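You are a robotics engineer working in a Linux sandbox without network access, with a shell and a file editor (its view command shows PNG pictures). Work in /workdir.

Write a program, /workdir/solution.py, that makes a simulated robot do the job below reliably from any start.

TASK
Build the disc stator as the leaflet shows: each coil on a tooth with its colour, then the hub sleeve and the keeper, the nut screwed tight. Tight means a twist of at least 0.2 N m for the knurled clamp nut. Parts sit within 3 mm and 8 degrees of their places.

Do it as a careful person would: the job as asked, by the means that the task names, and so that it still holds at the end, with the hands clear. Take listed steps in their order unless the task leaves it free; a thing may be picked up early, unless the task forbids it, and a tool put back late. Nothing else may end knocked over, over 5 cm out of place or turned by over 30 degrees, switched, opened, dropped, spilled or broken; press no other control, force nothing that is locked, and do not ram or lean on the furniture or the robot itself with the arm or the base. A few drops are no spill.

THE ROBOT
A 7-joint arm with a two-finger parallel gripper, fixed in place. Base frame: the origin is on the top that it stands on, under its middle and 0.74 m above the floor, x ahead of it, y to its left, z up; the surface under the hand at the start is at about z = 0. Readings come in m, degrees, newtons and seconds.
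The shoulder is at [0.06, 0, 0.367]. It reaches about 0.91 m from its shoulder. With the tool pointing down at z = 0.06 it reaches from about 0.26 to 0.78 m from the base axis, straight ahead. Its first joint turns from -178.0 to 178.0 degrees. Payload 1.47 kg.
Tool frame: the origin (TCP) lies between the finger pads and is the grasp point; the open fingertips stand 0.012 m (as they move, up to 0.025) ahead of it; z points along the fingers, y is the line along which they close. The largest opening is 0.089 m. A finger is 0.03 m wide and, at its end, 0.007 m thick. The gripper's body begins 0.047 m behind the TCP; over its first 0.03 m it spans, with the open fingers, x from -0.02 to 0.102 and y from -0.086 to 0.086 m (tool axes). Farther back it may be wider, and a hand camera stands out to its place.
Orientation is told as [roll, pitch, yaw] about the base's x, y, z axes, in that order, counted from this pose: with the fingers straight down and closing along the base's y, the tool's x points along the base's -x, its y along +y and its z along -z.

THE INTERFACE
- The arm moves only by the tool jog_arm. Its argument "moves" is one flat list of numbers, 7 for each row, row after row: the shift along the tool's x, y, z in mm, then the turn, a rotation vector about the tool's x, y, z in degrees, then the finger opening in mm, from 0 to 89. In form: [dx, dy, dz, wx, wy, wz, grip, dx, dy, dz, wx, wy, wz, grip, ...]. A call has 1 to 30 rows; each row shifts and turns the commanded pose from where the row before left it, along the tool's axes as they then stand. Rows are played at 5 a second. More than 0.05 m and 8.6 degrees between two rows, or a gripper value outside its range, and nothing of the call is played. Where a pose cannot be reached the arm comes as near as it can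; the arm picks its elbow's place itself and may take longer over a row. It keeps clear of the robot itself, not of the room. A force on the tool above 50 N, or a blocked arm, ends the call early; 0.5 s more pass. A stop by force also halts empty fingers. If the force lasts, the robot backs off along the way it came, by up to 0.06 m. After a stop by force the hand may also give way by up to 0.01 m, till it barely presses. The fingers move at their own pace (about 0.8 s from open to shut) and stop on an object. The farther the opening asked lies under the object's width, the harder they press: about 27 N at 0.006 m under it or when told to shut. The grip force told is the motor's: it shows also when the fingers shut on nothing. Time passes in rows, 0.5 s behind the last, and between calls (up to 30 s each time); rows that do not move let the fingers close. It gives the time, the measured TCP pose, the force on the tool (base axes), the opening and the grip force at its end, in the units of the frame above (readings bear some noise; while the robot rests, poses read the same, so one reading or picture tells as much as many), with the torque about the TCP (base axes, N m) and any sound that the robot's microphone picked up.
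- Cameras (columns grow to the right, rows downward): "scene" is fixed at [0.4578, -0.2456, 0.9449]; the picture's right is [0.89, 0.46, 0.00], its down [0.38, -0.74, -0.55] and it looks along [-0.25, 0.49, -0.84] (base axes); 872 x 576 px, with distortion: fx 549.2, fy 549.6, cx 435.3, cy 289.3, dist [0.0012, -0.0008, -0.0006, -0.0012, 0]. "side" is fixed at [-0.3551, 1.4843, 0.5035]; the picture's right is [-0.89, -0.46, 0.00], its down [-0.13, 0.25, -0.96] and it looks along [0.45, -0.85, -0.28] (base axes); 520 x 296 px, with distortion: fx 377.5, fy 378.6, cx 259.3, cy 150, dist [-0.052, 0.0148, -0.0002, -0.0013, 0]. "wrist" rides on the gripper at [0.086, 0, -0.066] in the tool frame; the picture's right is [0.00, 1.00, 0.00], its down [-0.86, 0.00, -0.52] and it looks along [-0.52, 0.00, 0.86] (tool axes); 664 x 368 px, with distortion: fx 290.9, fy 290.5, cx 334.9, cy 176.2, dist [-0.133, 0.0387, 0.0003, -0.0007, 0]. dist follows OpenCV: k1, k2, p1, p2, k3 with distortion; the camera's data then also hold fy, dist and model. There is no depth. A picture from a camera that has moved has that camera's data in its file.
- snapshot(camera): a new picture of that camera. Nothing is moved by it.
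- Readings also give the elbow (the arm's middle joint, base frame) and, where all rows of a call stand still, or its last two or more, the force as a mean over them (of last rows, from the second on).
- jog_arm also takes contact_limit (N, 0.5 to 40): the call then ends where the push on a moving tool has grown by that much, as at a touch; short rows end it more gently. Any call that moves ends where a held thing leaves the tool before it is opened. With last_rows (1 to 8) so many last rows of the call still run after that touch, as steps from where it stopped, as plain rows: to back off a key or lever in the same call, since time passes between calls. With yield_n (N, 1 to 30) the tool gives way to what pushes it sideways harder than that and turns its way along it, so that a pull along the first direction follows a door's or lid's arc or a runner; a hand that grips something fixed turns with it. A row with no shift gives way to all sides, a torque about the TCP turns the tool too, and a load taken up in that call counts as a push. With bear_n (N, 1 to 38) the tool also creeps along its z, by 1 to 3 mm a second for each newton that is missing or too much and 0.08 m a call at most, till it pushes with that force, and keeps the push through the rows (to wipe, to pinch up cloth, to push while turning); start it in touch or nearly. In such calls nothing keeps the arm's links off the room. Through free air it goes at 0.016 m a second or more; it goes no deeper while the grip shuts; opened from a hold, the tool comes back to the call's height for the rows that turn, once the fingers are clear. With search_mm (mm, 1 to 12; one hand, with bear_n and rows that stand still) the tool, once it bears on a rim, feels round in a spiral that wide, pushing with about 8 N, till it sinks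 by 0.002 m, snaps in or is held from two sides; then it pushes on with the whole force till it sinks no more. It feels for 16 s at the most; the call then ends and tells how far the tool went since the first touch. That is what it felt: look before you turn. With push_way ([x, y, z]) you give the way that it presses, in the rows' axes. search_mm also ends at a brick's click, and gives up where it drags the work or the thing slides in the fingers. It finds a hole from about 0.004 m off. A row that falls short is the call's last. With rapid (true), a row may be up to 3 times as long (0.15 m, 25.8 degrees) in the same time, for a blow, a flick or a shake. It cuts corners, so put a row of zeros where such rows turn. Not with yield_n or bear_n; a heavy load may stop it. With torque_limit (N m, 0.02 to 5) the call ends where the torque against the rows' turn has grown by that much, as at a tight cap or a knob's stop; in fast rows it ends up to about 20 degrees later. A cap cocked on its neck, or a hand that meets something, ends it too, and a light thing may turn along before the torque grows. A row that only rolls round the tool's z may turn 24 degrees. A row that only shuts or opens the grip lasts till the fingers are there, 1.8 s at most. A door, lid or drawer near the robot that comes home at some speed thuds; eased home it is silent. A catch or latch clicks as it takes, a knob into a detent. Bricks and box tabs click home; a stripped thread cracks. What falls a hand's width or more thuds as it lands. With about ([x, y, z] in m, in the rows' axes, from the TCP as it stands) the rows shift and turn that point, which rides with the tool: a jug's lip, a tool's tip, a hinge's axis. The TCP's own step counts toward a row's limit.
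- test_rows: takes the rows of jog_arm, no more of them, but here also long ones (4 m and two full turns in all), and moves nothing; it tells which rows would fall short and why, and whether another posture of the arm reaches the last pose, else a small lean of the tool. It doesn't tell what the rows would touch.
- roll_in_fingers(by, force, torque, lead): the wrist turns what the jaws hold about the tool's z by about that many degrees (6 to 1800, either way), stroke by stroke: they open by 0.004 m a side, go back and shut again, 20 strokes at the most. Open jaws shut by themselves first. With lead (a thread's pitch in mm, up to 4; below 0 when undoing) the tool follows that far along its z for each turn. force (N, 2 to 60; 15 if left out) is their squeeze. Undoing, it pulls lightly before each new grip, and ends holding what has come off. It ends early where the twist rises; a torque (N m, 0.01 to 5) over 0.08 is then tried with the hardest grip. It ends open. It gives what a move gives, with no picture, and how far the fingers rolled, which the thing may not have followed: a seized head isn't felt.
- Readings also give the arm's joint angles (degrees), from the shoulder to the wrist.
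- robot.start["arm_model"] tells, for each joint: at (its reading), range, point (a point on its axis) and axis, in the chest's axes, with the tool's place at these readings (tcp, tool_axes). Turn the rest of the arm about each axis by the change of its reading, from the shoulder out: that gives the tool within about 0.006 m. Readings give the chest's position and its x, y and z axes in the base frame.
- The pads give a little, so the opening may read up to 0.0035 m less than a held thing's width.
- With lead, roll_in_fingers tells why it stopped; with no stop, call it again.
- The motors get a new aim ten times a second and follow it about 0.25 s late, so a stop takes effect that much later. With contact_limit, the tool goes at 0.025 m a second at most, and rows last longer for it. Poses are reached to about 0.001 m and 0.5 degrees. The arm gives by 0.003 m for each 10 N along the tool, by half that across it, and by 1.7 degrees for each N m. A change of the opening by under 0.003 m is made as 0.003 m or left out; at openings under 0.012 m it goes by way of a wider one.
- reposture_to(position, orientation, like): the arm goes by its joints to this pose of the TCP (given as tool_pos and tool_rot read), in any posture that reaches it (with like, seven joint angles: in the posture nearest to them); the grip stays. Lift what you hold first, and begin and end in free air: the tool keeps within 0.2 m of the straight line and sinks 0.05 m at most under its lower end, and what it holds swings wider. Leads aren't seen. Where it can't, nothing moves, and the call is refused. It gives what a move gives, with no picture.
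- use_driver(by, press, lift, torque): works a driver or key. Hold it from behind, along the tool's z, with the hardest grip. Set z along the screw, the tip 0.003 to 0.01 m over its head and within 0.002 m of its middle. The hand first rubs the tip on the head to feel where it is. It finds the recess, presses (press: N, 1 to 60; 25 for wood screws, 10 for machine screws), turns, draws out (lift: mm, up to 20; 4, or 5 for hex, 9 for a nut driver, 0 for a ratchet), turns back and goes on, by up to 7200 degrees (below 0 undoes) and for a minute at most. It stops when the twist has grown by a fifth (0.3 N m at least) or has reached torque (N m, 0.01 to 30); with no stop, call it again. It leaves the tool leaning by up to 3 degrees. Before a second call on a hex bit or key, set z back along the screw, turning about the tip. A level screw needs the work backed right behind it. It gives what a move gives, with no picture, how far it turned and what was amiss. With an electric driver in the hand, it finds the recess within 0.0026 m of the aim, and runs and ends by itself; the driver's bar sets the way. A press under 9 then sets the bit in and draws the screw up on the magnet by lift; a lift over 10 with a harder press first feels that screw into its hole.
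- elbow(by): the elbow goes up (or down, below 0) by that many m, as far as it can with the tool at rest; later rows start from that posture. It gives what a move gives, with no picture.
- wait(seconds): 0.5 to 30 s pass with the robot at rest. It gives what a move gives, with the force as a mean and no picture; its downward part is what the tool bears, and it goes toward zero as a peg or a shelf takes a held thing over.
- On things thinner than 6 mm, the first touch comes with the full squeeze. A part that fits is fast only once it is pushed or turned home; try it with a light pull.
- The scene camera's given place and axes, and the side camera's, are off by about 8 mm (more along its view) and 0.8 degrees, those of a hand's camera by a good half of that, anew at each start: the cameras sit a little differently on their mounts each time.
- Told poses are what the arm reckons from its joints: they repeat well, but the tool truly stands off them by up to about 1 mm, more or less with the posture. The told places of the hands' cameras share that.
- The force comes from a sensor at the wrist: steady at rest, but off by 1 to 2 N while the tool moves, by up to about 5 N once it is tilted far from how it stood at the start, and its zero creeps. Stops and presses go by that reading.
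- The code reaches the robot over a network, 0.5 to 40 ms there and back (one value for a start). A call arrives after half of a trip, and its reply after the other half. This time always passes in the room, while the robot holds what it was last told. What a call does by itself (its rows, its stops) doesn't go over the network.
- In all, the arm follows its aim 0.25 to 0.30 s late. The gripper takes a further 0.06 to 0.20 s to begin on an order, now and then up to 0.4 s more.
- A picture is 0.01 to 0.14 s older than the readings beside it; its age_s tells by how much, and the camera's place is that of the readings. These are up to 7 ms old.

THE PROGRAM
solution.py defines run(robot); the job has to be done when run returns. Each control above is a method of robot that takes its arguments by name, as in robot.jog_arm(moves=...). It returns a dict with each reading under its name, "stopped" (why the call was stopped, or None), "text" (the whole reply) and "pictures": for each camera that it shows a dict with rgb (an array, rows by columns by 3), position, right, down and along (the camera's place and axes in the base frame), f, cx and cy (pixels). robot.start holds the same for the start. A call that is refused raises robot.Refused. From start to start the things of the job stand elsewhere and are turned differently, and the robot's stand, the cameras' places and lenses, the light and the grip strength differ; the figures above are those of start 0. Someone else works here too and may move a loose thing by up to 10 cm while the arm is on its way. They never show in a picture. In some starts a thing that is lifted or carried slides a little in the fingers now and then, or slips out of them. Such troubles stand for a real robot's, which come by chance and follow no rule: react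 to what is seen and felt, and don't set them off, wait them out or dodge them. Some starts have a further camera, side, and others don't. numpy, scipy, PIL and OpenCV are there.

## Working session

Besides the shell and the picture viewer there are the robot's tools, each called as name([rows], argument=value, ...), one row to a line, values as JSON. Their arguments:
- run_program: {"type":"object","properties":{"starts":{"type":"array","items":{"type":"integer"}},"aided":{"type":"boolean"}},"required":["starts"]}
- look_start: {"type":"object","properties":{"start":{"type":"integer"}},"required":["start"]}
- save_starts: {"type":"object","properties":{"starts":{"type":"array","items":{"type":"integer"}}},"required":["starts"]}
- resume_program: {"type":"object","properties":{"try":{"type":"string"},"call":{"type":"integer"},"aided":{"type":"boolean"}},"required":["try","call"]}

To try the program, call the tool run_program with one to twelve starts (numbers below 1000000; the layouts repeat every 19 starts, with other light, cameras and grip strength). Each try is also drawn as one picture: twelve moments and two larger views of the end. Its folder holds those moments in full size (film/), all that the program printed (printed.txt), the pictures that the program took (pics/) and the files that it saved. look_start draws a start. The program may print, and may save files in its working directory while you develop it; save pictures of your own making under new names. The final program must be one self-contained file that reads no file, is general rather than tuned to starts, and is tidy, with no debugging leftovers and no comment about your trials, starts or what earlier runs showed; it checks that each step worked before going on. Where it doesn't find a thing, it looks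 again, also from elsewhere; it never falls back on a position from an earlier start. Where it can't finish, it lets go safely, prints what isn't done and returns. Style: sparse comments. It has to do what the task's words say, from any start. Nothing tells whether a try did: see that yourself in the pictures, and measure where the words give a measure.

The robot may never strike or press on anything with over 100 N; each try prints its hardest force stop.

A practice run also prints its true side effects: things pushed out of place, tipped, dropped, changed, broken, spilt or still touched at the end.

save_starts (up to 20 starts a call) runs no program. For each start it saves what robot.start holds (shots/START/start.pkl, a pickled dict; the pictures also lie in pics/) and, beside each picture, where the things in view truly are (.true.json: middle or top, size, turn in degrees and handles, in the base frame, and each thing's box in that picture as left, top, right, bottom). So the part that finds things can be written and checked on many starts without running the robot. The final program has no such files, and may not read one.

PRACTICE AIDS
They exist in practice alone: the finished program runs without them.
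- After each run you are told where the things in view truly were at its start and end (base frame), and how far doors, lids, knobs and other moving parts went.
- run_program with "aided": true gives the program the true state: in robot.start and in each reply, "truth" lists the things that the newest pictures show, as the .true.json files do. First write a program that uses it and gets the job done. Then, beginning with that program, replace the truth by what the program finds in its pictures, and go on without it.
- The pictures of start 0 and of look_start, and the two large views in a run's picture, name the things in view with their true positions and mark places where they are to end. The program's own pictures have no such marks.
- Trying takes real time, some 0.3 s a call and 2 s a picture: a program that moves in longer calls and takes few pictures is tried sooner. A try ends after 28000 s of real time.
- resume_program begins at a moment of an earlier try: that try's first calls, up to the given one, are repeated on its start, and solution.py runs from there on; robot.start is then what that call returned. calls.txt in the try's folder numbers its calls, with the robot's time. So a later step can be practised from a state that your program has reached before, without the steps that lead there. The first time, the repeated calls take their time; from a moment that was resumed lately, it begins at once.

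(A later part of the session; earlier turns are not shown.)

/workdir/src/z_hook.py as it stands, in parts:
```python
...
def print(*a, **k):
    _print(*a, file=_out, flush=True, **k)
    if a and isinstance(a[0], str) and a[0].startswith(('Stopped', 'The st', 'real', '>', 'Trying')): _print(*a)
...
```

run_program(starts=[312,313,314,315,316,317,318,319,320,321,322,323], aided=false)

```text
start 312: the program ran to its end; ended at 670 s after 481 calls; force stops 0; side effects: none; picture: runs/036_start312/film.png
truly, at the start (base frame, m): toothed stator disc middle [0.272, -0.298, 0.029], turned -168.0 degrees; red coil middle [0.201, -0.153, 0.01], turned 5.0 degrees; yellow coil middle [0.161, -0.635, 0.01], turned 144.0 degrees; blue coil middle [0.405, 0.149, 0.01], turned 176.0 degrees; red coil middle [0.271, -0.465, 0.01], turned -39.0 degrees; yellow coil middle [0.279, -0.07, 0.01], turned -5.0 degrees; blue coil middle [0.321, -0.541, 0.01], turned -8.0 degrees; red coil middle [0.356, -0.022, 0.01], turned -131.0 degrees; yellow coil middle [0.445, -0.303, 0.01], turned -110.0 degrees; blue coil middle [0.421, -0.553, 0.01], turned 7.0 degrees; hub sleeve middle [0.162, -0.54, 0.01], turned 180.0 degrees; coil keeper middle [0.178, -0.005, 0.009], turned -124.0 degrees; knurled clamp nut middle [0.382, -0.49, 0.008], turned -164.0 degrees
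truly, at the end (base frame, m): toothed stator disc middle [0.27, -0.295, 0.029], turned -168.0 degrees; red coil middle [0.257, -0.238, 0.022], turned 103.0 degrees; yellow coil middle [0.262, -0.354, 0.022], turned -98.0 degrees; blue coil middle [0.212, -0.298, 0.022], turned -178.0 degrees; red coil middle [0.327, -0.313, 0.022], turned -17.0 degrees; yellow coil middle [0.325, -0.274, 0.022], turned 22.0 degrees; blue coil middle [0.297, -0.243, 0.022], turned 62.0 degrees; red coil middle [0.228, -0.335, 0.022], turned -138.0 degrees; yellow coil middle [0.223, -0.259, 0.022], turned 143.0 degrees; blue coil middle [0.302, -0.345, 0.022], turned -58.0 degrees; hub sleeve middle [0.271, -0.296, 0.022], turned -157.0 degrees; coil keeper middle [0.27, -0.296, 0.041], turned -151.0 degrees; knurled clamp nut middle [0.27, -0.295, 0.058], turned -28.0 degrees; leaflet middle [0.604, -0.303, 0.133], turned -93.0 degrees
Trying again, as the yellow coil slipped out of the fingers.
Trying again, as the blue coil slipped out of the fingers.
Trying again, as the keeper has gone.
The stator is built, and its nut stands a twist of 0.27 N m.

start 313: the program ran to its end; ended at 569 s after 412 calls; force stops 0; side effects: none; picture: runs/036_start313/film.png
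truly, at the start (base frame, m): toothed stator disc middle [0.28, -0.403, 0.029], turned -92.0 degrees; red coil middle [0.556, -0.084, 0.01], turned -103.0 degrees; yellow coil middle [0.286, -0.606, 0.01], turned -99.0 degrees; blue coil middle [0.294, -0.227, 0.01], turned -109.0 degrees; red coil middle [0.118, -0.573, 0.01], turned 50.0 degrees; yellow coil middle [0.412, -0.331, 0.01], turned 13.0 degrees; blue coil middle [0.322, -0.698, 0.01], turned -74.0 degrees; red coil middle [0.369, -0.125, 0.01], turned 176.0 degrees; yellow coil middle [0.389, -0.258, 0.01], turned -161.0 degrees; blue coil middle [0.113, -0.397, 0.01], turned -144.0 degrees; hub sleeve middle [0.397, -0.611, 0.01], turned -100.0 degrees; coil keeper middle [0.289, 0.02, 0.009], turned -73.0 degrees; knurled clamp nut middle [0.413, -0.468, 0.008], turned 112.0 degrees; leaflet middle [0.583, -0.437, 0.133], turned -80.0 degrees
truly, at the end (base frame, m): toothed stator disc middle [0.28, -0.403, 0.029], turned -92.0 degrees; red coil middle [0.221, -0.401, 0.022], turned 179.0 degrees; yellow coil middle [0.271, -0.345, 0.022], turned 99.0 degrees; blue coil middle [0.268, -0.461, 0.022], turned -102.0 degrees; red coil middle [0.311, -0.352, 0.022], turned 58.0 degrees; yellow coil middle [0.334, -0.425, 0.022], turned -22.0 degrees; blue coil middle [0.336, -0.384, 0.022], turned 18.0 degrees; red coil middle [0.308, -0.455, 0.022], turned -62.0 degrees; yellow coil middle [0.234, -0.44, 0.022], turned -141.0 degrees; blue coil middle [0.236, -0.363, 0.022], turned 139.0 degrees; hub sleeve middle [0.28, -0.403, 0.022], turned -100.0 degrees; coil keeper middle [0.28, -0.403, 0.041], turned -138.0 degrees; knurled clamp nut middle [0.28, -0.403, 0.058], turned -122.0 degrees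; leaflet middle [0.583, -0.437, 0.133], turned -80.0 degrees
The stator is built, and its nut stands a twist of 0.27 N m.

start 314: the program ran to its end; ended at 689 s after 453 calls; force stops 0; side effects: none; picture: runs/036_start314/film.png
truly, at the start (base frame, m): toothed stator disc middle [0.159, -0.212, 0.029], turned 166.0 degrees; red coil middle [0.16, 0.067, 0.01], turned 9.0 degrees; yellow coil middle [0.477, -0.364, 0.01], turned 172.0 degrees; blue coil middle [0.223, 0.411, 0.01], turned -132.0 degrees; red coil middle [0.353, -0.222, 0.01], turned -65.0 degrees; yellow coil middle [0.208, 0.162, 0.01], turned -77.0 degrees; blue coil middle [0.253, -0.389, 0.01], turned -60.0 degrees; red coil middle [0.381, 0.299, 0.01], turned -60.0 degrees; yellow coil middle [0.434, 0.196, 0.01], turned 57.0 degrees; blue coil middle [0.373, 0.061, 0.01], turned -164.0 degrees; hub sleeve middle [0.327, -0.364, 0.01], turned -145.0 degrees; coil keeper middle [0.142, 0.268, 0.009], turned -55.0 degrees; knurled clamp nut middle [0.168, -0.48, 0.008], turned -72.0 degrees; leaflet middle [0.609, -0.097, 0.133], turned -87.0 degrees
truly, at the end (base frame, m): toothed stator disc middle [0.163, -0.209, 0.029], turned 165.0 degrees; red coil middle [0.178, -0.152, 0.022], turned 75.0 degrees; yellow coil middle [0.129, -0.258, 0.022], turned -124.0 degrees; blue coil middle [0.109, -0.185, 0.022], turned 154.0 degrees; red coil middle [0.106, -0.225, 0.022], turned -165.0 degrees; yellow coil middle [0.138, -0.155, 0.022], turned 115.0 degrees; blue coil middle [0.211, -0.176, 0.022], turned 35.0 degrees; red coil middle [0.205, -0.251, 0.022], turned -45.0 degrees; yellow coil middle [0.222, -0.215, 0.022], turned -5.0 degrees;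 blue coil middle [0.168, -0.268, 0.022], turned -85.0 degrees; hub sleeve middle [0.163, -0.21, 0.022], turned -159.0 degrees; coil keeper middle [0.163, -0.21, 0.041], turned 158.0 degrees; knurled clamp nut middle [0.163, -0.209, 0.058], turned 70.0 degrees
Trying again, as the nut has gone.
The stator is built, and its nut stands a twist of 0.27 N m.

start 315: the program ran to its end; ended at 550 s after 392 calls; force stops 0; side effects: none; picture: runs/036_start315/film.png
truly, at the start (base frame, m): toothed stator disc middle [0.231, 0.348, 0.029], turned 0.0 degrees; red coil middle [0.188, 0.177, 0.01], turned 172.0 degrees; yellow coil middle [0.562, 0.488, 0.01], turned 157.0 degrees; blue coil middle [0.048, 0.42, 0.01], turned 40.0 degrees; red coil middle [0.497, 0.103, 0.01], turned 135.0 degrees; yellow coil middle [-0.079, 0.368, 0.01], turned -119.0 degrees; blue coil middle [0.458, 0.394, 0.01], turned 67.0 degrees; red coil middle [-0.212, 0.389, 0.01], turned 126.0 degrees; yellow coil middle [0.05, 0.319, 0.01], turned -6.0 degrees; blue coil middle [0.283, 0.185, 0.01], turned -49.0 degrees; hub sleeve middle [0.472, 0.179, 0.01], turned -28.0 degrees; coil keeper middle [-0.038, 0.26, 0.009], turned -9.0 degrees; knurled clamp nut middle [0.365, 0.151, 0.008], turned -136.0 degrees
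truly, at the end (base frame, m): toothed stator disc middle [0.233, 0.345, 0.029], turned -2.0 degrees; red coil middle [0.285, 0.374, 0.022], turned 28.0 degrees; yellow coil middle [0.254, 0.4, 0.022], turned 69.0 degrees; blue coil middle [0.194, 0.301, 0.022], turned -131.0 degrees; red coil middle [0.183, 0.377, 0.022], turned 149.0 degrees; yellow coil middle [0.174, 0.337, 0.022], turned -172.0 degrees; blue coil middle [0.215, 0.401, 0.022], turned 108.0 degrees; red coil middle [0.232, 0.286, 0.022], turned -91.0 degrees; yellow coil middle [0.27, 0.299, 0.022], turned -52.0 degrees; blue coil middle [0.29, 0.334, 0.022], turned -11.0 degrees; hub sleeve middle [0.233, 0.346, 0.022], turned 0.0 degrees; coil keeper middle [0.233, 0.346, 0.041], turned -46.0 degrees; knurled clamp nut middle [0.233, 0.345, 0.058], turned 31.0 degrees; leaflet middle [0.11, 0.574, 0.133], turned 1.0 degrees
The stator is built, and its nut stands a twist of 0.27 N m.

start 316: the program ran to its end; ended at 602 s after 422 calls; force stops 0; side effects: none; picture: runs/036_start316/film.png
truly, at the start (base frame, m): toothed stator disc middle [0.417, -0.028, 0.029], turned -45.0 degrees; red coil middle [0.57, 0.013, 0.01], turned 30.0 degrees; yellow coil middle [0.286, -0.167, 0.01], turned 150.0 degrees; blue coil middle [0.254, 0.078, 0.01], turned 95.0 degrees; red coil middle [0.597, -0.094, 0.01], turned -151.0 degrees; yellow coil middle [0.358, 0.156, 0.01], turned 102.0 degrees; blue coil middle [0.697, -0.136, 0.01], turned -64.0 degrees; red coil middle [0.438, 0.282, 0.01], turned -154.0 degrees; yellow coil middle [0.185, 0.174, 0.01], turned 69.0 degrees; blue coil middle [0.45, -0.263, 0.01], turned -69.0 degrees; hub sleeve middle [0.624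, -0.438, 0.01], turned 159.0 degrees; coil keeper middle [0.302, 0.437, 0.009], turned -145.0 degrees; knurled clamp nut middle [0.744, -0.209, 0.008], turned 172.0 degrees
truly, at the end (base frame, m): toothed stator disc middle [0.416, -0.028, 0.029], turned -45.0 degrees; red coil middle [0.401, 0.029, 0.022], turned 105.0 degrees; yellow coil middle [0.411, -0.087, 0.022], turned -95.0 degrees; blue coil middle [0.441, 0.025, 0.022], turned 65.0 degrees; red coil middle [0.374, -0.07, 0.022], turned -135.0 degrees; yellow coil middle [0.368, 0.006, 0.022], turned 145.0 degrees; blue coil middle [0.45, -0.076, 0.022], turned -55.0 degrees; red coil middle [0.473, -0.044, 0.022], turned -15.0 degrees; yellow coil middle [0.47, -0.004, 0.022], turned 25.0 degrees; blue coil middle [0.358, -0.034, 0.022], turned -175.0 degrees; hub sleeve middle [0.417, -0.029, 0.022], turned -173.0 degrees; coil keeper middle [0.417, -0.028, 0.041], turned 147.0 degrees; knurled clamp nut middle [0.416, -0.028, 0.058], turned -35.0 degrees; leaflet middle [0.681, 0.145, 0.133], turned -45.0 degrees
The stator is built, and its nut stands a twist of 0.27 N m.

start 317: the program ran to its end; ended at 651 s after 470 calls; force stops 0; side effects: none; picture: runs/036_start317/film.png
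truly, at the start (base frame, m): toothed stator disc middle [0.231, 0.184, 0.029], turned 179.0 degrees; yellow coil middle [0.466, 0.413, 0.01], turned 76.0 degrees; blue coil middle [0.092, 0.263, 0.01], turned 68.0 degrees; red coil middle [0.485, 0.082, 0.01], turned 117.0 degrees; yellow coil middle [0.223, 0.37, 0.01], turned -19.0 degrees; blue coil middle [0.377, 0.091, 0.01], turned 176.0 degrees; red coil middle [-0.002, 0.319, 0.01], turned -111.0 degrees; yellow coil middle [0.127, 0.407, 0.01], turned -91.0 degrees; blue coil middle [0.386, 0.251, 0.01], turned -104.0 degrees; hub sleeve middle [0.535, 0.485, 0.01], turned 17.0 degrees; coil keeper middle [0.02, 0.417, 0.009], turned 175.0 degrees; knurled clamp nut middle [0.373, 0.39, 0.008], turned 155.0 degrees
truly, at the end (base frame, m): toothed stator disc middle [0.229, 0.182, 0.029], turned 179.0 degrees; red coil middle [0.177, 0.154, 0.022], turned -152.0 degrees; yellow coil middle [0.192, 0.228, 0.022], turned 128.0 degrees; blue coil middle [0.171, 0.194, 0.022], turned 169.0 degrees; red coil middle [0.231, 0.241, 0.022], turned 89.0 degrees; yellow coil middle [0.288, 0.191, 0.022], turned 9.0 degrees; blue coil middle [0.249, 0.126, 0.022], turned -71.0 degrees; red coil middle [0.28, 0.152, 0.022], turned -31.0 degrees; yellow coil middle [0.208, 0.127, 0.022], turned -112.0 degrees; blue coil middle [0.268, 0.227, 0.022], turned 49.0 degrees; hub sleeve middle [0.229, 0.183, 0.022], turned 23.0 degrees; coil keeper middle [0.229, 0.183, 0.041], turned 138.0 degrees; knurled clamp nut middle [0.229, 0.182, 0.058], turned -73.0 degrees; leaflet middle [0.239, 0.6, 0.133], turned 5.0 degrees
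Trying again, as the red coil is not where it was.
Trying again, as the red coil is not where it was.
Trying again, as the fingers did not close properly on the red coil.
The stator is built, and its nut stands a twist of 0.27 N m.

start 318: the program ran to its end; ended at 672 s after 492 calls; force stops 0; side effects: none; picture: runs/036_start318/film.png
truly, at the start (base frame, m): toothed stator disc middle [0.446, -0.26, 0.029], turned 163.0 degrees; red coil middle [0.241, -0.281, 0.01], turned -166.0 degrees; yellow coil middle [0.6, -0.145, 0.01], turned -151.0 degrees; blue coil middle [0.484, -0.104, 0.01], turned 4.0 degrees; red coil middle [0.632, -0.336, 0.01], turned 68.0 degrees; yellow coil middle [0.178, -0.174, 0.01], turned -48.0 degrees; blue coil middle [0.704, -0.23, 0.01], turned -8.0 degrees; red coil middle [0.214, -0.037, 0.01], turned 123.0 degrees; yellow coil middle [0.162, 0.071, 0.01], turned 32.0 degrees; blue coil middle [0.685, -0.016, 0.01], turned 47.0 degrees; hub sleeve middle [0.85, -0.107, 0.01], turned -168.0 degrees; coil keeper middle [0.036, -0.183, 0.009], turned -134.0 degrees; knurled clamp nut middle [0.794, -0.228, 0.008], turned -169.0 degrees
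truly, at the end (base frame, m): toothed stator disc middle [0.443, -0.256, 0.029], turned 165.0 degrees; red coil middle [0.386, -0.272, 0.022], turned -165.0 degrees; yellow coil middle [0.41, -0.304, 0.022], turned -125.0 degrees; blue coil middle [0.491, -0.222, 0.022], turned 36.0 degrees; red coil middle [0.458, -0.199, 0.022], turned 75.0 degrees; yellow coil middle [0.502, -0.261, 0.022], turned -5.0 degrees; blue coil middle [0.449, -0.315, 0.022], turned -85.0 degrees; red coil middle [0.485, -0.297, 0.022], turned -45.0 degrees; yellow coil middle [0.418, -0.203, 0.022], turned 115.0 degrees; blue coil middle [0.39, -0.231, 0.022], turned 155.0 degrees; hub sleeve middle [0.443, -0.255, 0.022], turned 167.0 degrees; coil keeper middle [0.443, -0.256, 0.041], turned -83.0 degrees; knurled clamp nut middle [0.443, -0.256, 0.058], turned -75.0 degrees; leaflet middle [0.423, 0.127, 0.133], turned -2.0 degrees
Trying again, as the red coil is not where it was.
Trying again, as the yellow coil slipped out of the fingers.
Trying again, as the yellow coil offers no grip.
Trying again, as the blue coil slipped out of the fingers.
The stator is built, and its nut stands a twist of 0.27 N m.

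start 319: the program ran to its end; ended at 599 s after 434 calls; force stops 0; side effects: none; picture: runs/036_start319/film.png
truly, at the start (base frame, m): toothed stator disc middle [0.35, 0.085, 0.029], turned -67.0 degrees; red coil middle [0.156, 0.123, 0.01], turned 35.0 degrees; yellow coil middle [0.602, 0.176, 0.01], turned 55.0 degrees; blue coil middle [0.203, 0.365, 0.01], turned 150.0 degrees; red coil middle [0.571, 0.262, 0.01], turned -36.0 degrees; yellow coil middle [0.236, 0.264, 0.01], turned -115.0 degrees; blue coil middle [0.694, 0.059, 0.01], turned -178.0 degrees; red coil middle [-0.127, 0.281, 0.01], turned 51.0 degrees; yellow coil middle [0.107, 0.37, 0.01], turned -160.0 degrees; blue coil middle [0.369, 0.251, 0.01], turned 113.0 degrees; hub sleeve middle [0.742, 0.147, 0.01], turned -66.0 degrees; coil keeper middle [0.057, 0.248, 0.009], turned -32.0 degrees; knurled clamp nut middle [0.408, 0.37, 0.008], turned -5.0 degrees; leaflet middle [0.268, 0.536, 0.133], turned 3.0 degrees
truly, at the end (base frame, m): toothed stator disc middle [0.35, 0.085, 0.029], turned -67.0 degrees; red coil middle [0.357, 0.143, 0.022], turned 83.0 degrees; yellow coil middle [0.319, 0.134, 0.022], turned 123.0 degrees; blue coil middle [0.393, 0.125, 0.022], turned 43.0 degrees; red coil middle [0.397, 0.049, 0.022], turned -37.0 degrees; yellow coil middle [0.323, 0.032, 0.022], turned -116.0 degrees; blue coil middle [0.363, 0.027, 0.022], turned -78.0 degrees; red coil middle [0.296, 0.062, 0.022], turned -158.0 degrees; yellow coil middle [0.409, 0.087, 0.022], turned 3.0 degrees; blue coil middle [0.294, 0.103, 0.022], turned 163.0 degrees; hub sleeve middle [0.35, 0.085, 0.022], turned -67.0 degrees; coil keeper middle [0.35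, 0.084, 0.041], turned -109.0 degrees; knurled clamp nut middle [0.35, 0.085, 0.058], turned 102.0 degrees
Trying again, as the keeper slipped out of the fingers.
Trying again, as the keeper slipped out of the fingers.
The stator is built, and its nut stands a twist of 0.24 N m.

start 320: the program ran to its end; ended at 562 s after 412 calls; force stops 0; side effects: none; picture: runs/036_start320/film.png
truly, at the start (base frame, m): toothed stator disc middle [0.453, -0.064, 0.029], turned -45.0 degrees; red coil middle [0.35, 0.023, 0.01], turned 47.0 degrees; yellow coil middle [0.363, -0.182, 0.01], turned 18.0 degrees; blue coil middle [0.25, 0.113, 0.01], turned 37.0 degrees; red coil middle [0.467, -0.381, 0.01], turned -163.0 degrees; yellow coil middle [0.492, 0.078, 0.01], turned -57.0 degrees; blue coil middle [0.761, -0.301, 0.01], turned -19.0 degrees; red coil middle [0.329, 0.174, 0.01], turned -25.0 degrees; yellow coil middle [0.442, 0.133, 0.01], turned 122.0 degrees; blue coil middle [0.468, -0.233, 0.01], turned -26.0 degrees; hub sleeve middle [0.54, -0.176, 0.01], turned 94.0 degrees; coil keeper middle [0.199, 0.256, 0.009], turned 136.0 degrees; knurled clamp nut middle [0.619, -0.136, 0.008], turned -127.0 degrees; leaflet middle [0.661, 0.123, 0.133], turned -44.0 degrees
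truly, at the end (base frame, m): toothed stator disc middle [0.452, -0.063, 0.029], turned -45.0 degrees; red coil middle [0.437, -0.007, 0.022], turned 105.0 degrees; yellow coil middle [0.506, -0.038, 0.022], turned 25.0 degrees; blue coil middle [0.486, -0.111, 0.022], turned -55.0 degrees; red coil middle [0.509, -0.079, 0.022], turned -15.0 degrees; yellow coil middle [0.446, -0.122, 0.022], turned -95.0 degrees; blue coil middle [0.393, -0.069, 0.022], turned -175.0 degrees; red coil middle [0.41, -0.106, 0.022], turned -135.0 degrees; yellow coil middle [0.404, -0.029, 0.022], turned 145.0 degrees; blue coil middle [0.477, -0.01, 0.022], turned 65.0 degrees; hub sleeve middle [0.452, -0.064, 0.022], turned 117.0 degrees; coil keeper middle [0.452, -0.064, 0.041], turned 73.0 degrees; knurled clamp nut middle [0.452, -0.063, 0.058], turned 3.0 degrees; leaflet middle [0.661, 0.123, 0.133], turned -44.0 degrees
The stator is built, and its nut stands a twist of 0.27 N m.

start 321: the program ran to its end; ended at 553 s after 402 calls; force stops 0; side effects: none; picture: runs/036_start321/film.png
truly, at the start (base frame, m): toothed stator disc middle [0.393, -0.019, 0.029], turned -44.0 degrees; red coil middle [0.522, 0.087, 0.01], turned 21.0 degrees; yellow coil middle [0.772, -0.014, 0.01], turned -124.0 degrees; blue coil middle [0.293, 0.352, 0.01], turned -136.0 degrees; red coil middle [0.333, -0.195, 0.01], turned 70.0 degrees; yellow coil middle [0.32, 0.115, 0.01], turned -95.0 degrees; blue coil middle [0.779, -0.119, 0.01], turned -171.0 degrees; red coil middle [0.26, 0.232, 0.01], turned 149.0 degrees; yellow coil middle [0.441, 0.159, 0.01], turned 7.0 degrees; blue coil middle [0.509, -0.18, 0.01], turned -11.0 degrees; hub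 sleeve middle [0.537, -0.301, 0.01], turned -161.0 degrees; coil keeper middle [0.194, 0.077, 0.009], turned -69.0 degrees; knurled clamp nut middle [0.681, -0.08, 0.008], turned -169.0 degrees; leaflet middle [0.596, 0.219, 0.133], turned -44.0 degrees
truly, at the end (base frame, m): toothed stator disc middle [0.393, -0.019, 0.029], turned -44.0 degrees; red coil middle [0.352, -0.062, 0.022], turned -134.0 degrees; yellow coil middle [0.446, 0.007, 0.022], turned 26.0 degrees; blue coil middle [0.428, -0.067, 0.022], turned -54.0 degrees; red coil middle [0.377, 0.037, 0.022], turned 106.0 degrees; yellow coil middle [0.389, -0.079, 0.022], turned -94.0 degrees; blue coil middle [0.334, -0.026, 0.022], turned -174.0 degrees; red coil middle [0.451, -0.034, 0.022], turned -14.0 degrees; yellow coil middle [0.343, 0.014, 0.022], turned 146.0 degrees; blue coil middle [0.417, 0.034, 0.022], turned 66.0 degrees; hub sleeve middle [0.393, -0.019, 0.022], turned -137.0 degrees; coil keeper middle [0.393, -0.019, 0.041], turned -126.0 degrees; knurled clamp nut middle [0.393, -0.019, 0.058], turned -29.0 degrees; leaflet middle [0.596, 0.219, 0.133], turned -44.0 degrees
The stator is built, and its nut stands a twist of 0.27 N m.

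start 322: the program ran to its end; ended at 602 s after 455 calls; force stops 0; side effects: none; picture: runs/036_start322/film.png
truly, at the start (base frame, m): toothed stator disc middle [0.236, -0.207, 0.029], turned -88.0 degrees; red coil middle [0.068, -0.167, 0.01], turned -65.0 degrees; yellow coil middle [0.368, -0.623, 0.01], turned 38.0 degrees; blue coil middle [0.335, 0.02, 0.01], turned 1.0 degrees; red coil middle [0.307, -0.393, 0.01], turned 151.0 degrees; yellow coil middle [0.36, 0.122, 0.01], turned 144.0 degrees; blue coil middle [0.255, -0.581, 0.01], turned 179.0 degrees; red coil middle [0.344, 0.218, 0.01], turned 64.0 degrees; yellow coil middle [0.186, -0.065, 0.01], turned -21.0 degrees; blue coil middle [0.05, -0.536, 0.01], turned 167.0 degrees; hub sleeve middle [0.379, -0.289, 0.01], turned 168.0 degrees; coil keeper middle [0.217, 0.099, 0.009], turned -98.0 degrees; knurled clamp nut middle [0.215, -0.364, 0.008], turned -77.0 degrees; leaflet middle [0.515, -0.183, 0.133], turned -88.0 degrees
truly, at the end (base frame, m): toothed stator disc middle [0.234, -0.206, 0.029], turned -88.0 degrees; red coil middle [0.265, -0.256, 0.022], turned -58.0 degrees; yellow coil middle [0.29, -0.224, 0.022], turned -18.0 degrees; blue coil middle [0.29, -0.184, 0.022], turned 21.0 degrees; red coil middle [0.175, -0.208, 0.022], turned -179.0 degrees; yellow coil middle [0.223, -0.148, 0.022], turned 101.0 degrees; blue coil middle [0.188, -0.169, 0.022], turned 142.0 degrees; red coil middle [0.263, -0.154, 0.022], turned 62.0 degrees; yellow coil middle [0.191, -0.245, 0.022], turned -138.0 degrees; blue coil middle [0.226, -0.264, 0.022], turned -98.0 degrees; hub sleeve middle [0.234, -0.206, 0.022], turned 170.0 degrees;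 coil keeper middle [0.234, -0.206, 0.041], turned 177.0 degrees; knurled clamp nut middle [0.234, -0.206, 0.058], turned 70.0 degrees; leaflet middle [0.515, -0.183, 0.133], turned -88.0 degrees
Trying again, as the yellow coil has gone.
The stator is built, and its nut stands a twist of 0.27 N m.

start 323: the program ran to its end; ended at 622 s after 451 calls; force stops 0; side effects: none; picture: runs/036_start323/film.png
truly, at the start (base frame, m): toothed stator disc middle [0.246, 0.348, 0.029], turned -87.0 degrees; red coil middle [0.39, 0.32, 0.01], turned 77.0 degrees; yellow coil middle [0.205, 0.095, 0.01], turned -10.0 degrees; blue coil middle [0.349, 0.689, 0.01], turned -115.0 degrees; red coil middle [0.413, -0.057, 0.01], turned 116.0 degrees; yellow coil middle [0.398, 0.43, 0.01], turned -74.0 degrees; blue coil middle [0.301, -0.082, 0.01], turned 164.0 degrees; red coil middle [0.477, 0.669, 0.01], turned 13.0 degrees; yellow coil middle [0.2, 0.56, 0.01], turned 26.0 degrees; blue coil middle [0.089, 0.255, 0.01], turned 131.0 degrees; hub sleeve middle [0.43, 0.033, 0.01], turned -113.0 degrees; coil keeper middle [0.383, 0.561, 0.009], turned -57.0 degrees; knurled clamp nut middle [0.287, 0.217, 0.008], turned 84.0 degrees; leaflet middle [0.578, 0.27, 0.133], turned -90.0 degrees
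truly, at the end (base frame, m): toothed stator disc middle [0.246, 0.348, 0.029], turned -87.0 degrees; red coil middle [0.188, 0.345, 0.022], turned -177.0 degrees; yellow coil middle [0.233, 0.406, 0.022], turned 103.0 degrees; blue coil middle [0.24, 0.289, 0.022], turned -96.0 degrees; red coil middle [0.273, 0.401, 0.022], turned 63.0 degrees; yellow coil middle [0.303, 0.332, 0.022], turned -17.0 degrees; blue coil middle [0.3, 0.372, 0.022], turned 23.0 degrees; red coil middle [0.279, 0.299, 0.022], turned -57.0 degrees; yellow coil middle [0.204, 0.308, 0.022], turned -137.0 degrees; blue coil middle [0.2, 0.384, 0.022], turned 143.0 degrees; hub sleeve middle [0.246, 0.348, 0.022], turned -49.0 degrees; coil keeper middle [0.247, 0.349, 0.041], turned -52.0 degrees; knurled clamp nut middle [0.246, 0.348, 0.058], turned -122.0 degrees; leaflet middle [0.578, 0.27, 0.133], turned -90.0 degrees
Trying again, as the arm cannot get to the disc that way.
The stator is built, and its nut stands a twist of 0.27 N m.
```

```bash
cd /workdir; cp solution.py dev/final_036.py; cp -r src dev/src_036; tail -62 runs/036_start319/calls.txt | awk '{printf "%s:%.1f ", $1, $2-p; p=$2} END{print ""}'; cat > solution.py <<'EOF'
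def run(robot):
    def nut():
        t = robot.snapshot(camera="wrist").get("truth", [])
        return [x["yaw"] for x in t if "nut" in x["name"] or "disc" in x["name"]]
    def back(r0, r, grip):
        went = (r0["tool_rot"][2] - r["tool_rot"][2] + 180) % 360 - 180
        robot.jog_arm(moves=[0, 0, 0, 0, 0, -went / 8, grip] * 8)
        return went
    r0 = robot.start
    print(nut(), r0["tool_pos"], r0["tool_rot"], r0["grip_width"])
    r = robot.jog_arm(moves=[0, 0, 0, 0, 0, 0, 0]); print("grip", r["grip_force"], r["grip_width"])
    robot.jog_arm(moves=[0, 0, 0, 0, 0, 0, 40])
    robot.jog_arm(moves=[0, 0, -16, 0, 0, 0, 40])
    robot.jog_arm(moves=[0, 0, 0, 0, 0, 0, 14])
    for force, limit in ((30, 0.18), (30, 0.22), (36, 0.26), (36, 0.5), (36, 0.5), (36, 0.5)):
        r = robot.jog_arm(moves=[0, 0, 3, 0, 0, 0, 14] * 5, contact_limit=4)
        r1 = robot.jog_arm(moves=[0, 0, 0, 0, 0, 0, 14] * 5, bear_n=force)
        r = robot.jog_arm(moves=[0, 0, 0, 0, 0, 1.5, 14] * 20, torque_limit=limit)
        up = robot.jog_arm(moves=[0, 0, -(force * 0.3 + 4) if not r["stopped"] else -4, 0, 0, 0, 14])
        print("press", force, limit, r1["tool_pos"][2], r1["ft_force"], r1["moment"][2], "->", r["ft_force"], r["moment"][2], "went %.0f" % back(r1, r, 14), (r["stopped"] or "")[:20], nut())
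EOF
```

```text
373:459.9 374:3.0 375:0.8 376:1.2 377:4.9 378:1.4 379:3.0 380:0.7 381:1.2 382:4.9 383:1.0 384:3.0 385:0.7 386:1.2 387:5.7 388:2.2 389:2.9 390:0.8 391:1.1 392:5.0 393:1.2 394:2.9 395:0.8 396:1.1 397:5.0 398:1.0 399:2.9 400:0.8 401:1.1 402:2.2 403:1.2 404:1.3 405:0.8 406:1.5 407:8.8 408:1.1 409:1.8 410:1.2 411:0.9 412:7.2 413:1.1 414:1.8 415:0.8 416:1.1 417:7.7 418:1.1 419:1.8 420:0.8 421:1.1 422:8.4 423:1.1 424:1.8 425:0.8 426:1.1 427:8.9 428:1.1 429:1.8 430:0.8 431:1.5 432:2.8 433:0.9 434:1.5 
```

resume_program(try="036_start319", call=433, aided=true)

```text
start 319: the program ran to its end; ended at 663 s after 41 calls; force stops 0; side effects: none; picture: runs/037_start319/film.png
truly, at the start (base frame, m): toothed stator disc middle [0.35, 0.085, 0.029], turned -67.0 degrees; red coil middle [0.156, 0.123, 0.01], turned 35.0 degrees; yellow coil middle [0.602, 0.176, 0.01], turned 55.0 degrees; blue coil middle [0.203, 0.365, 0.01], turned 150.0 degrees; red coil middle [0.571, 0.262, 0.01], turned -36.0 degrees; yellow coil middle [0.236, 0.264, 0.01], turned -115.0 degrees; blue coil middle [0.694, 0.059, 0.01], turned -178.0 degrees; red coil middle [-0.127, 0.281, 0.01], turned 51.0 degrees; yellow coil middle [0.107, 0.37, 0.01], turned -160.0 degrees; blue coil middle [0.369, 0.251, 0.01], turned 113.0 degrees; hub sleeve middle [0.742, 0.147, 0.01], turned -66.0 degrees; coil keeper middle [0.057, 0.248, 0.009], turned -32.0 degrees; knurled clamp nut middle [0.408, 0.37, 0.008], turned -5.0 degrees; leaflet middle [0.268, 0.536, 0.133], turned 3.0 degrees
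truly, at the end (base frame, m): toothed stator disc middle [0.35, 0.085, 0.029], turned -67.0 degrees; red coil middle [0.357, 0.143, 0.022], turned 83.0 degrees; yellow coil middle [0.319, 0.135, 0.022], turned 123.0 degrees; blue coil middle [0.393, 0.125, 0.022], turned 43.0 degrees; red coil middle [0.397, 0.049, 0.022], turned -37.0 degrees; yellow coil middle [0.323, 0.032, 0.022], turned -116.0 degrees; blue coil middle [0.363, 0.028, 0.022], turned -78.0 degrees; red coil middle [0.296, 0.063, 0.022], turned -158.0 degrees; yellow coil middle [0.41, 0.088, 0.022], turned 3.0 degrees; blue coil middle [0.294, 0.103, 0.022], turned 163.0 degrees; hub sleeve middle [0.351, 0.085, 0.022], turned -67.0 degrees; coil keeper middle [0.35, 0.084, 0.041], turned -109.0 degrees; knurled clamp nut middle [0.35, 0.085, 0.058], turned 102.0 degrees
[-67.0, 102.0] [0.3509, 0.0849, 0.0816] [0.0, 0.2, -94.4] 0.0399
grip 20.2 0.0277
press 30 0.18 0.0917 [-7.1, -3.1, 29.6] 0.01 -> [-0.6, 0.0, 2.3] 0.01 went 0 stopped in row 2: th [-67.0, 102.0]
press 30 0.22 0.0916 [-5.8, -5.2, 29.6] 0.08 -> [-6.4, -7.1, 28.6] 0.25 went 30  [-67.0, 102.0]
press 36 0.26 0.0917 [-7.3, -6.2, 35.4] 0.09 -> [-0.6, -0.6, 2.2] 0.0 went 10 stopped in row 9: th [-67.0, 102.0]
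press 36 0.5 0.0917 [-7.7, -5.7, 34.8] 0.06 -> [-0.2, 0.1, 1.6] 0.0 went 7 stopped in row 5: th [-67.0, 102.0]
press 36 0.5 0.0914 [-7.1, -6.2, 34.3] 0.06 -> [-12.7, -9.3, 37.5] 0.34 went 29  [-67.0, 102.0]
press 36 0.5 0.0914 [-7.8, -5.1, 36.3] 0.0 -> [-13.3, -9.4, 39.9] 0.34 went 29  [-67.0, 102.0]
```

```bash
cd /workdir; cp dev/final_036.py solution.py; cmp solution.py runs/036_start319/solution.py && echo same
```

```text
same
```

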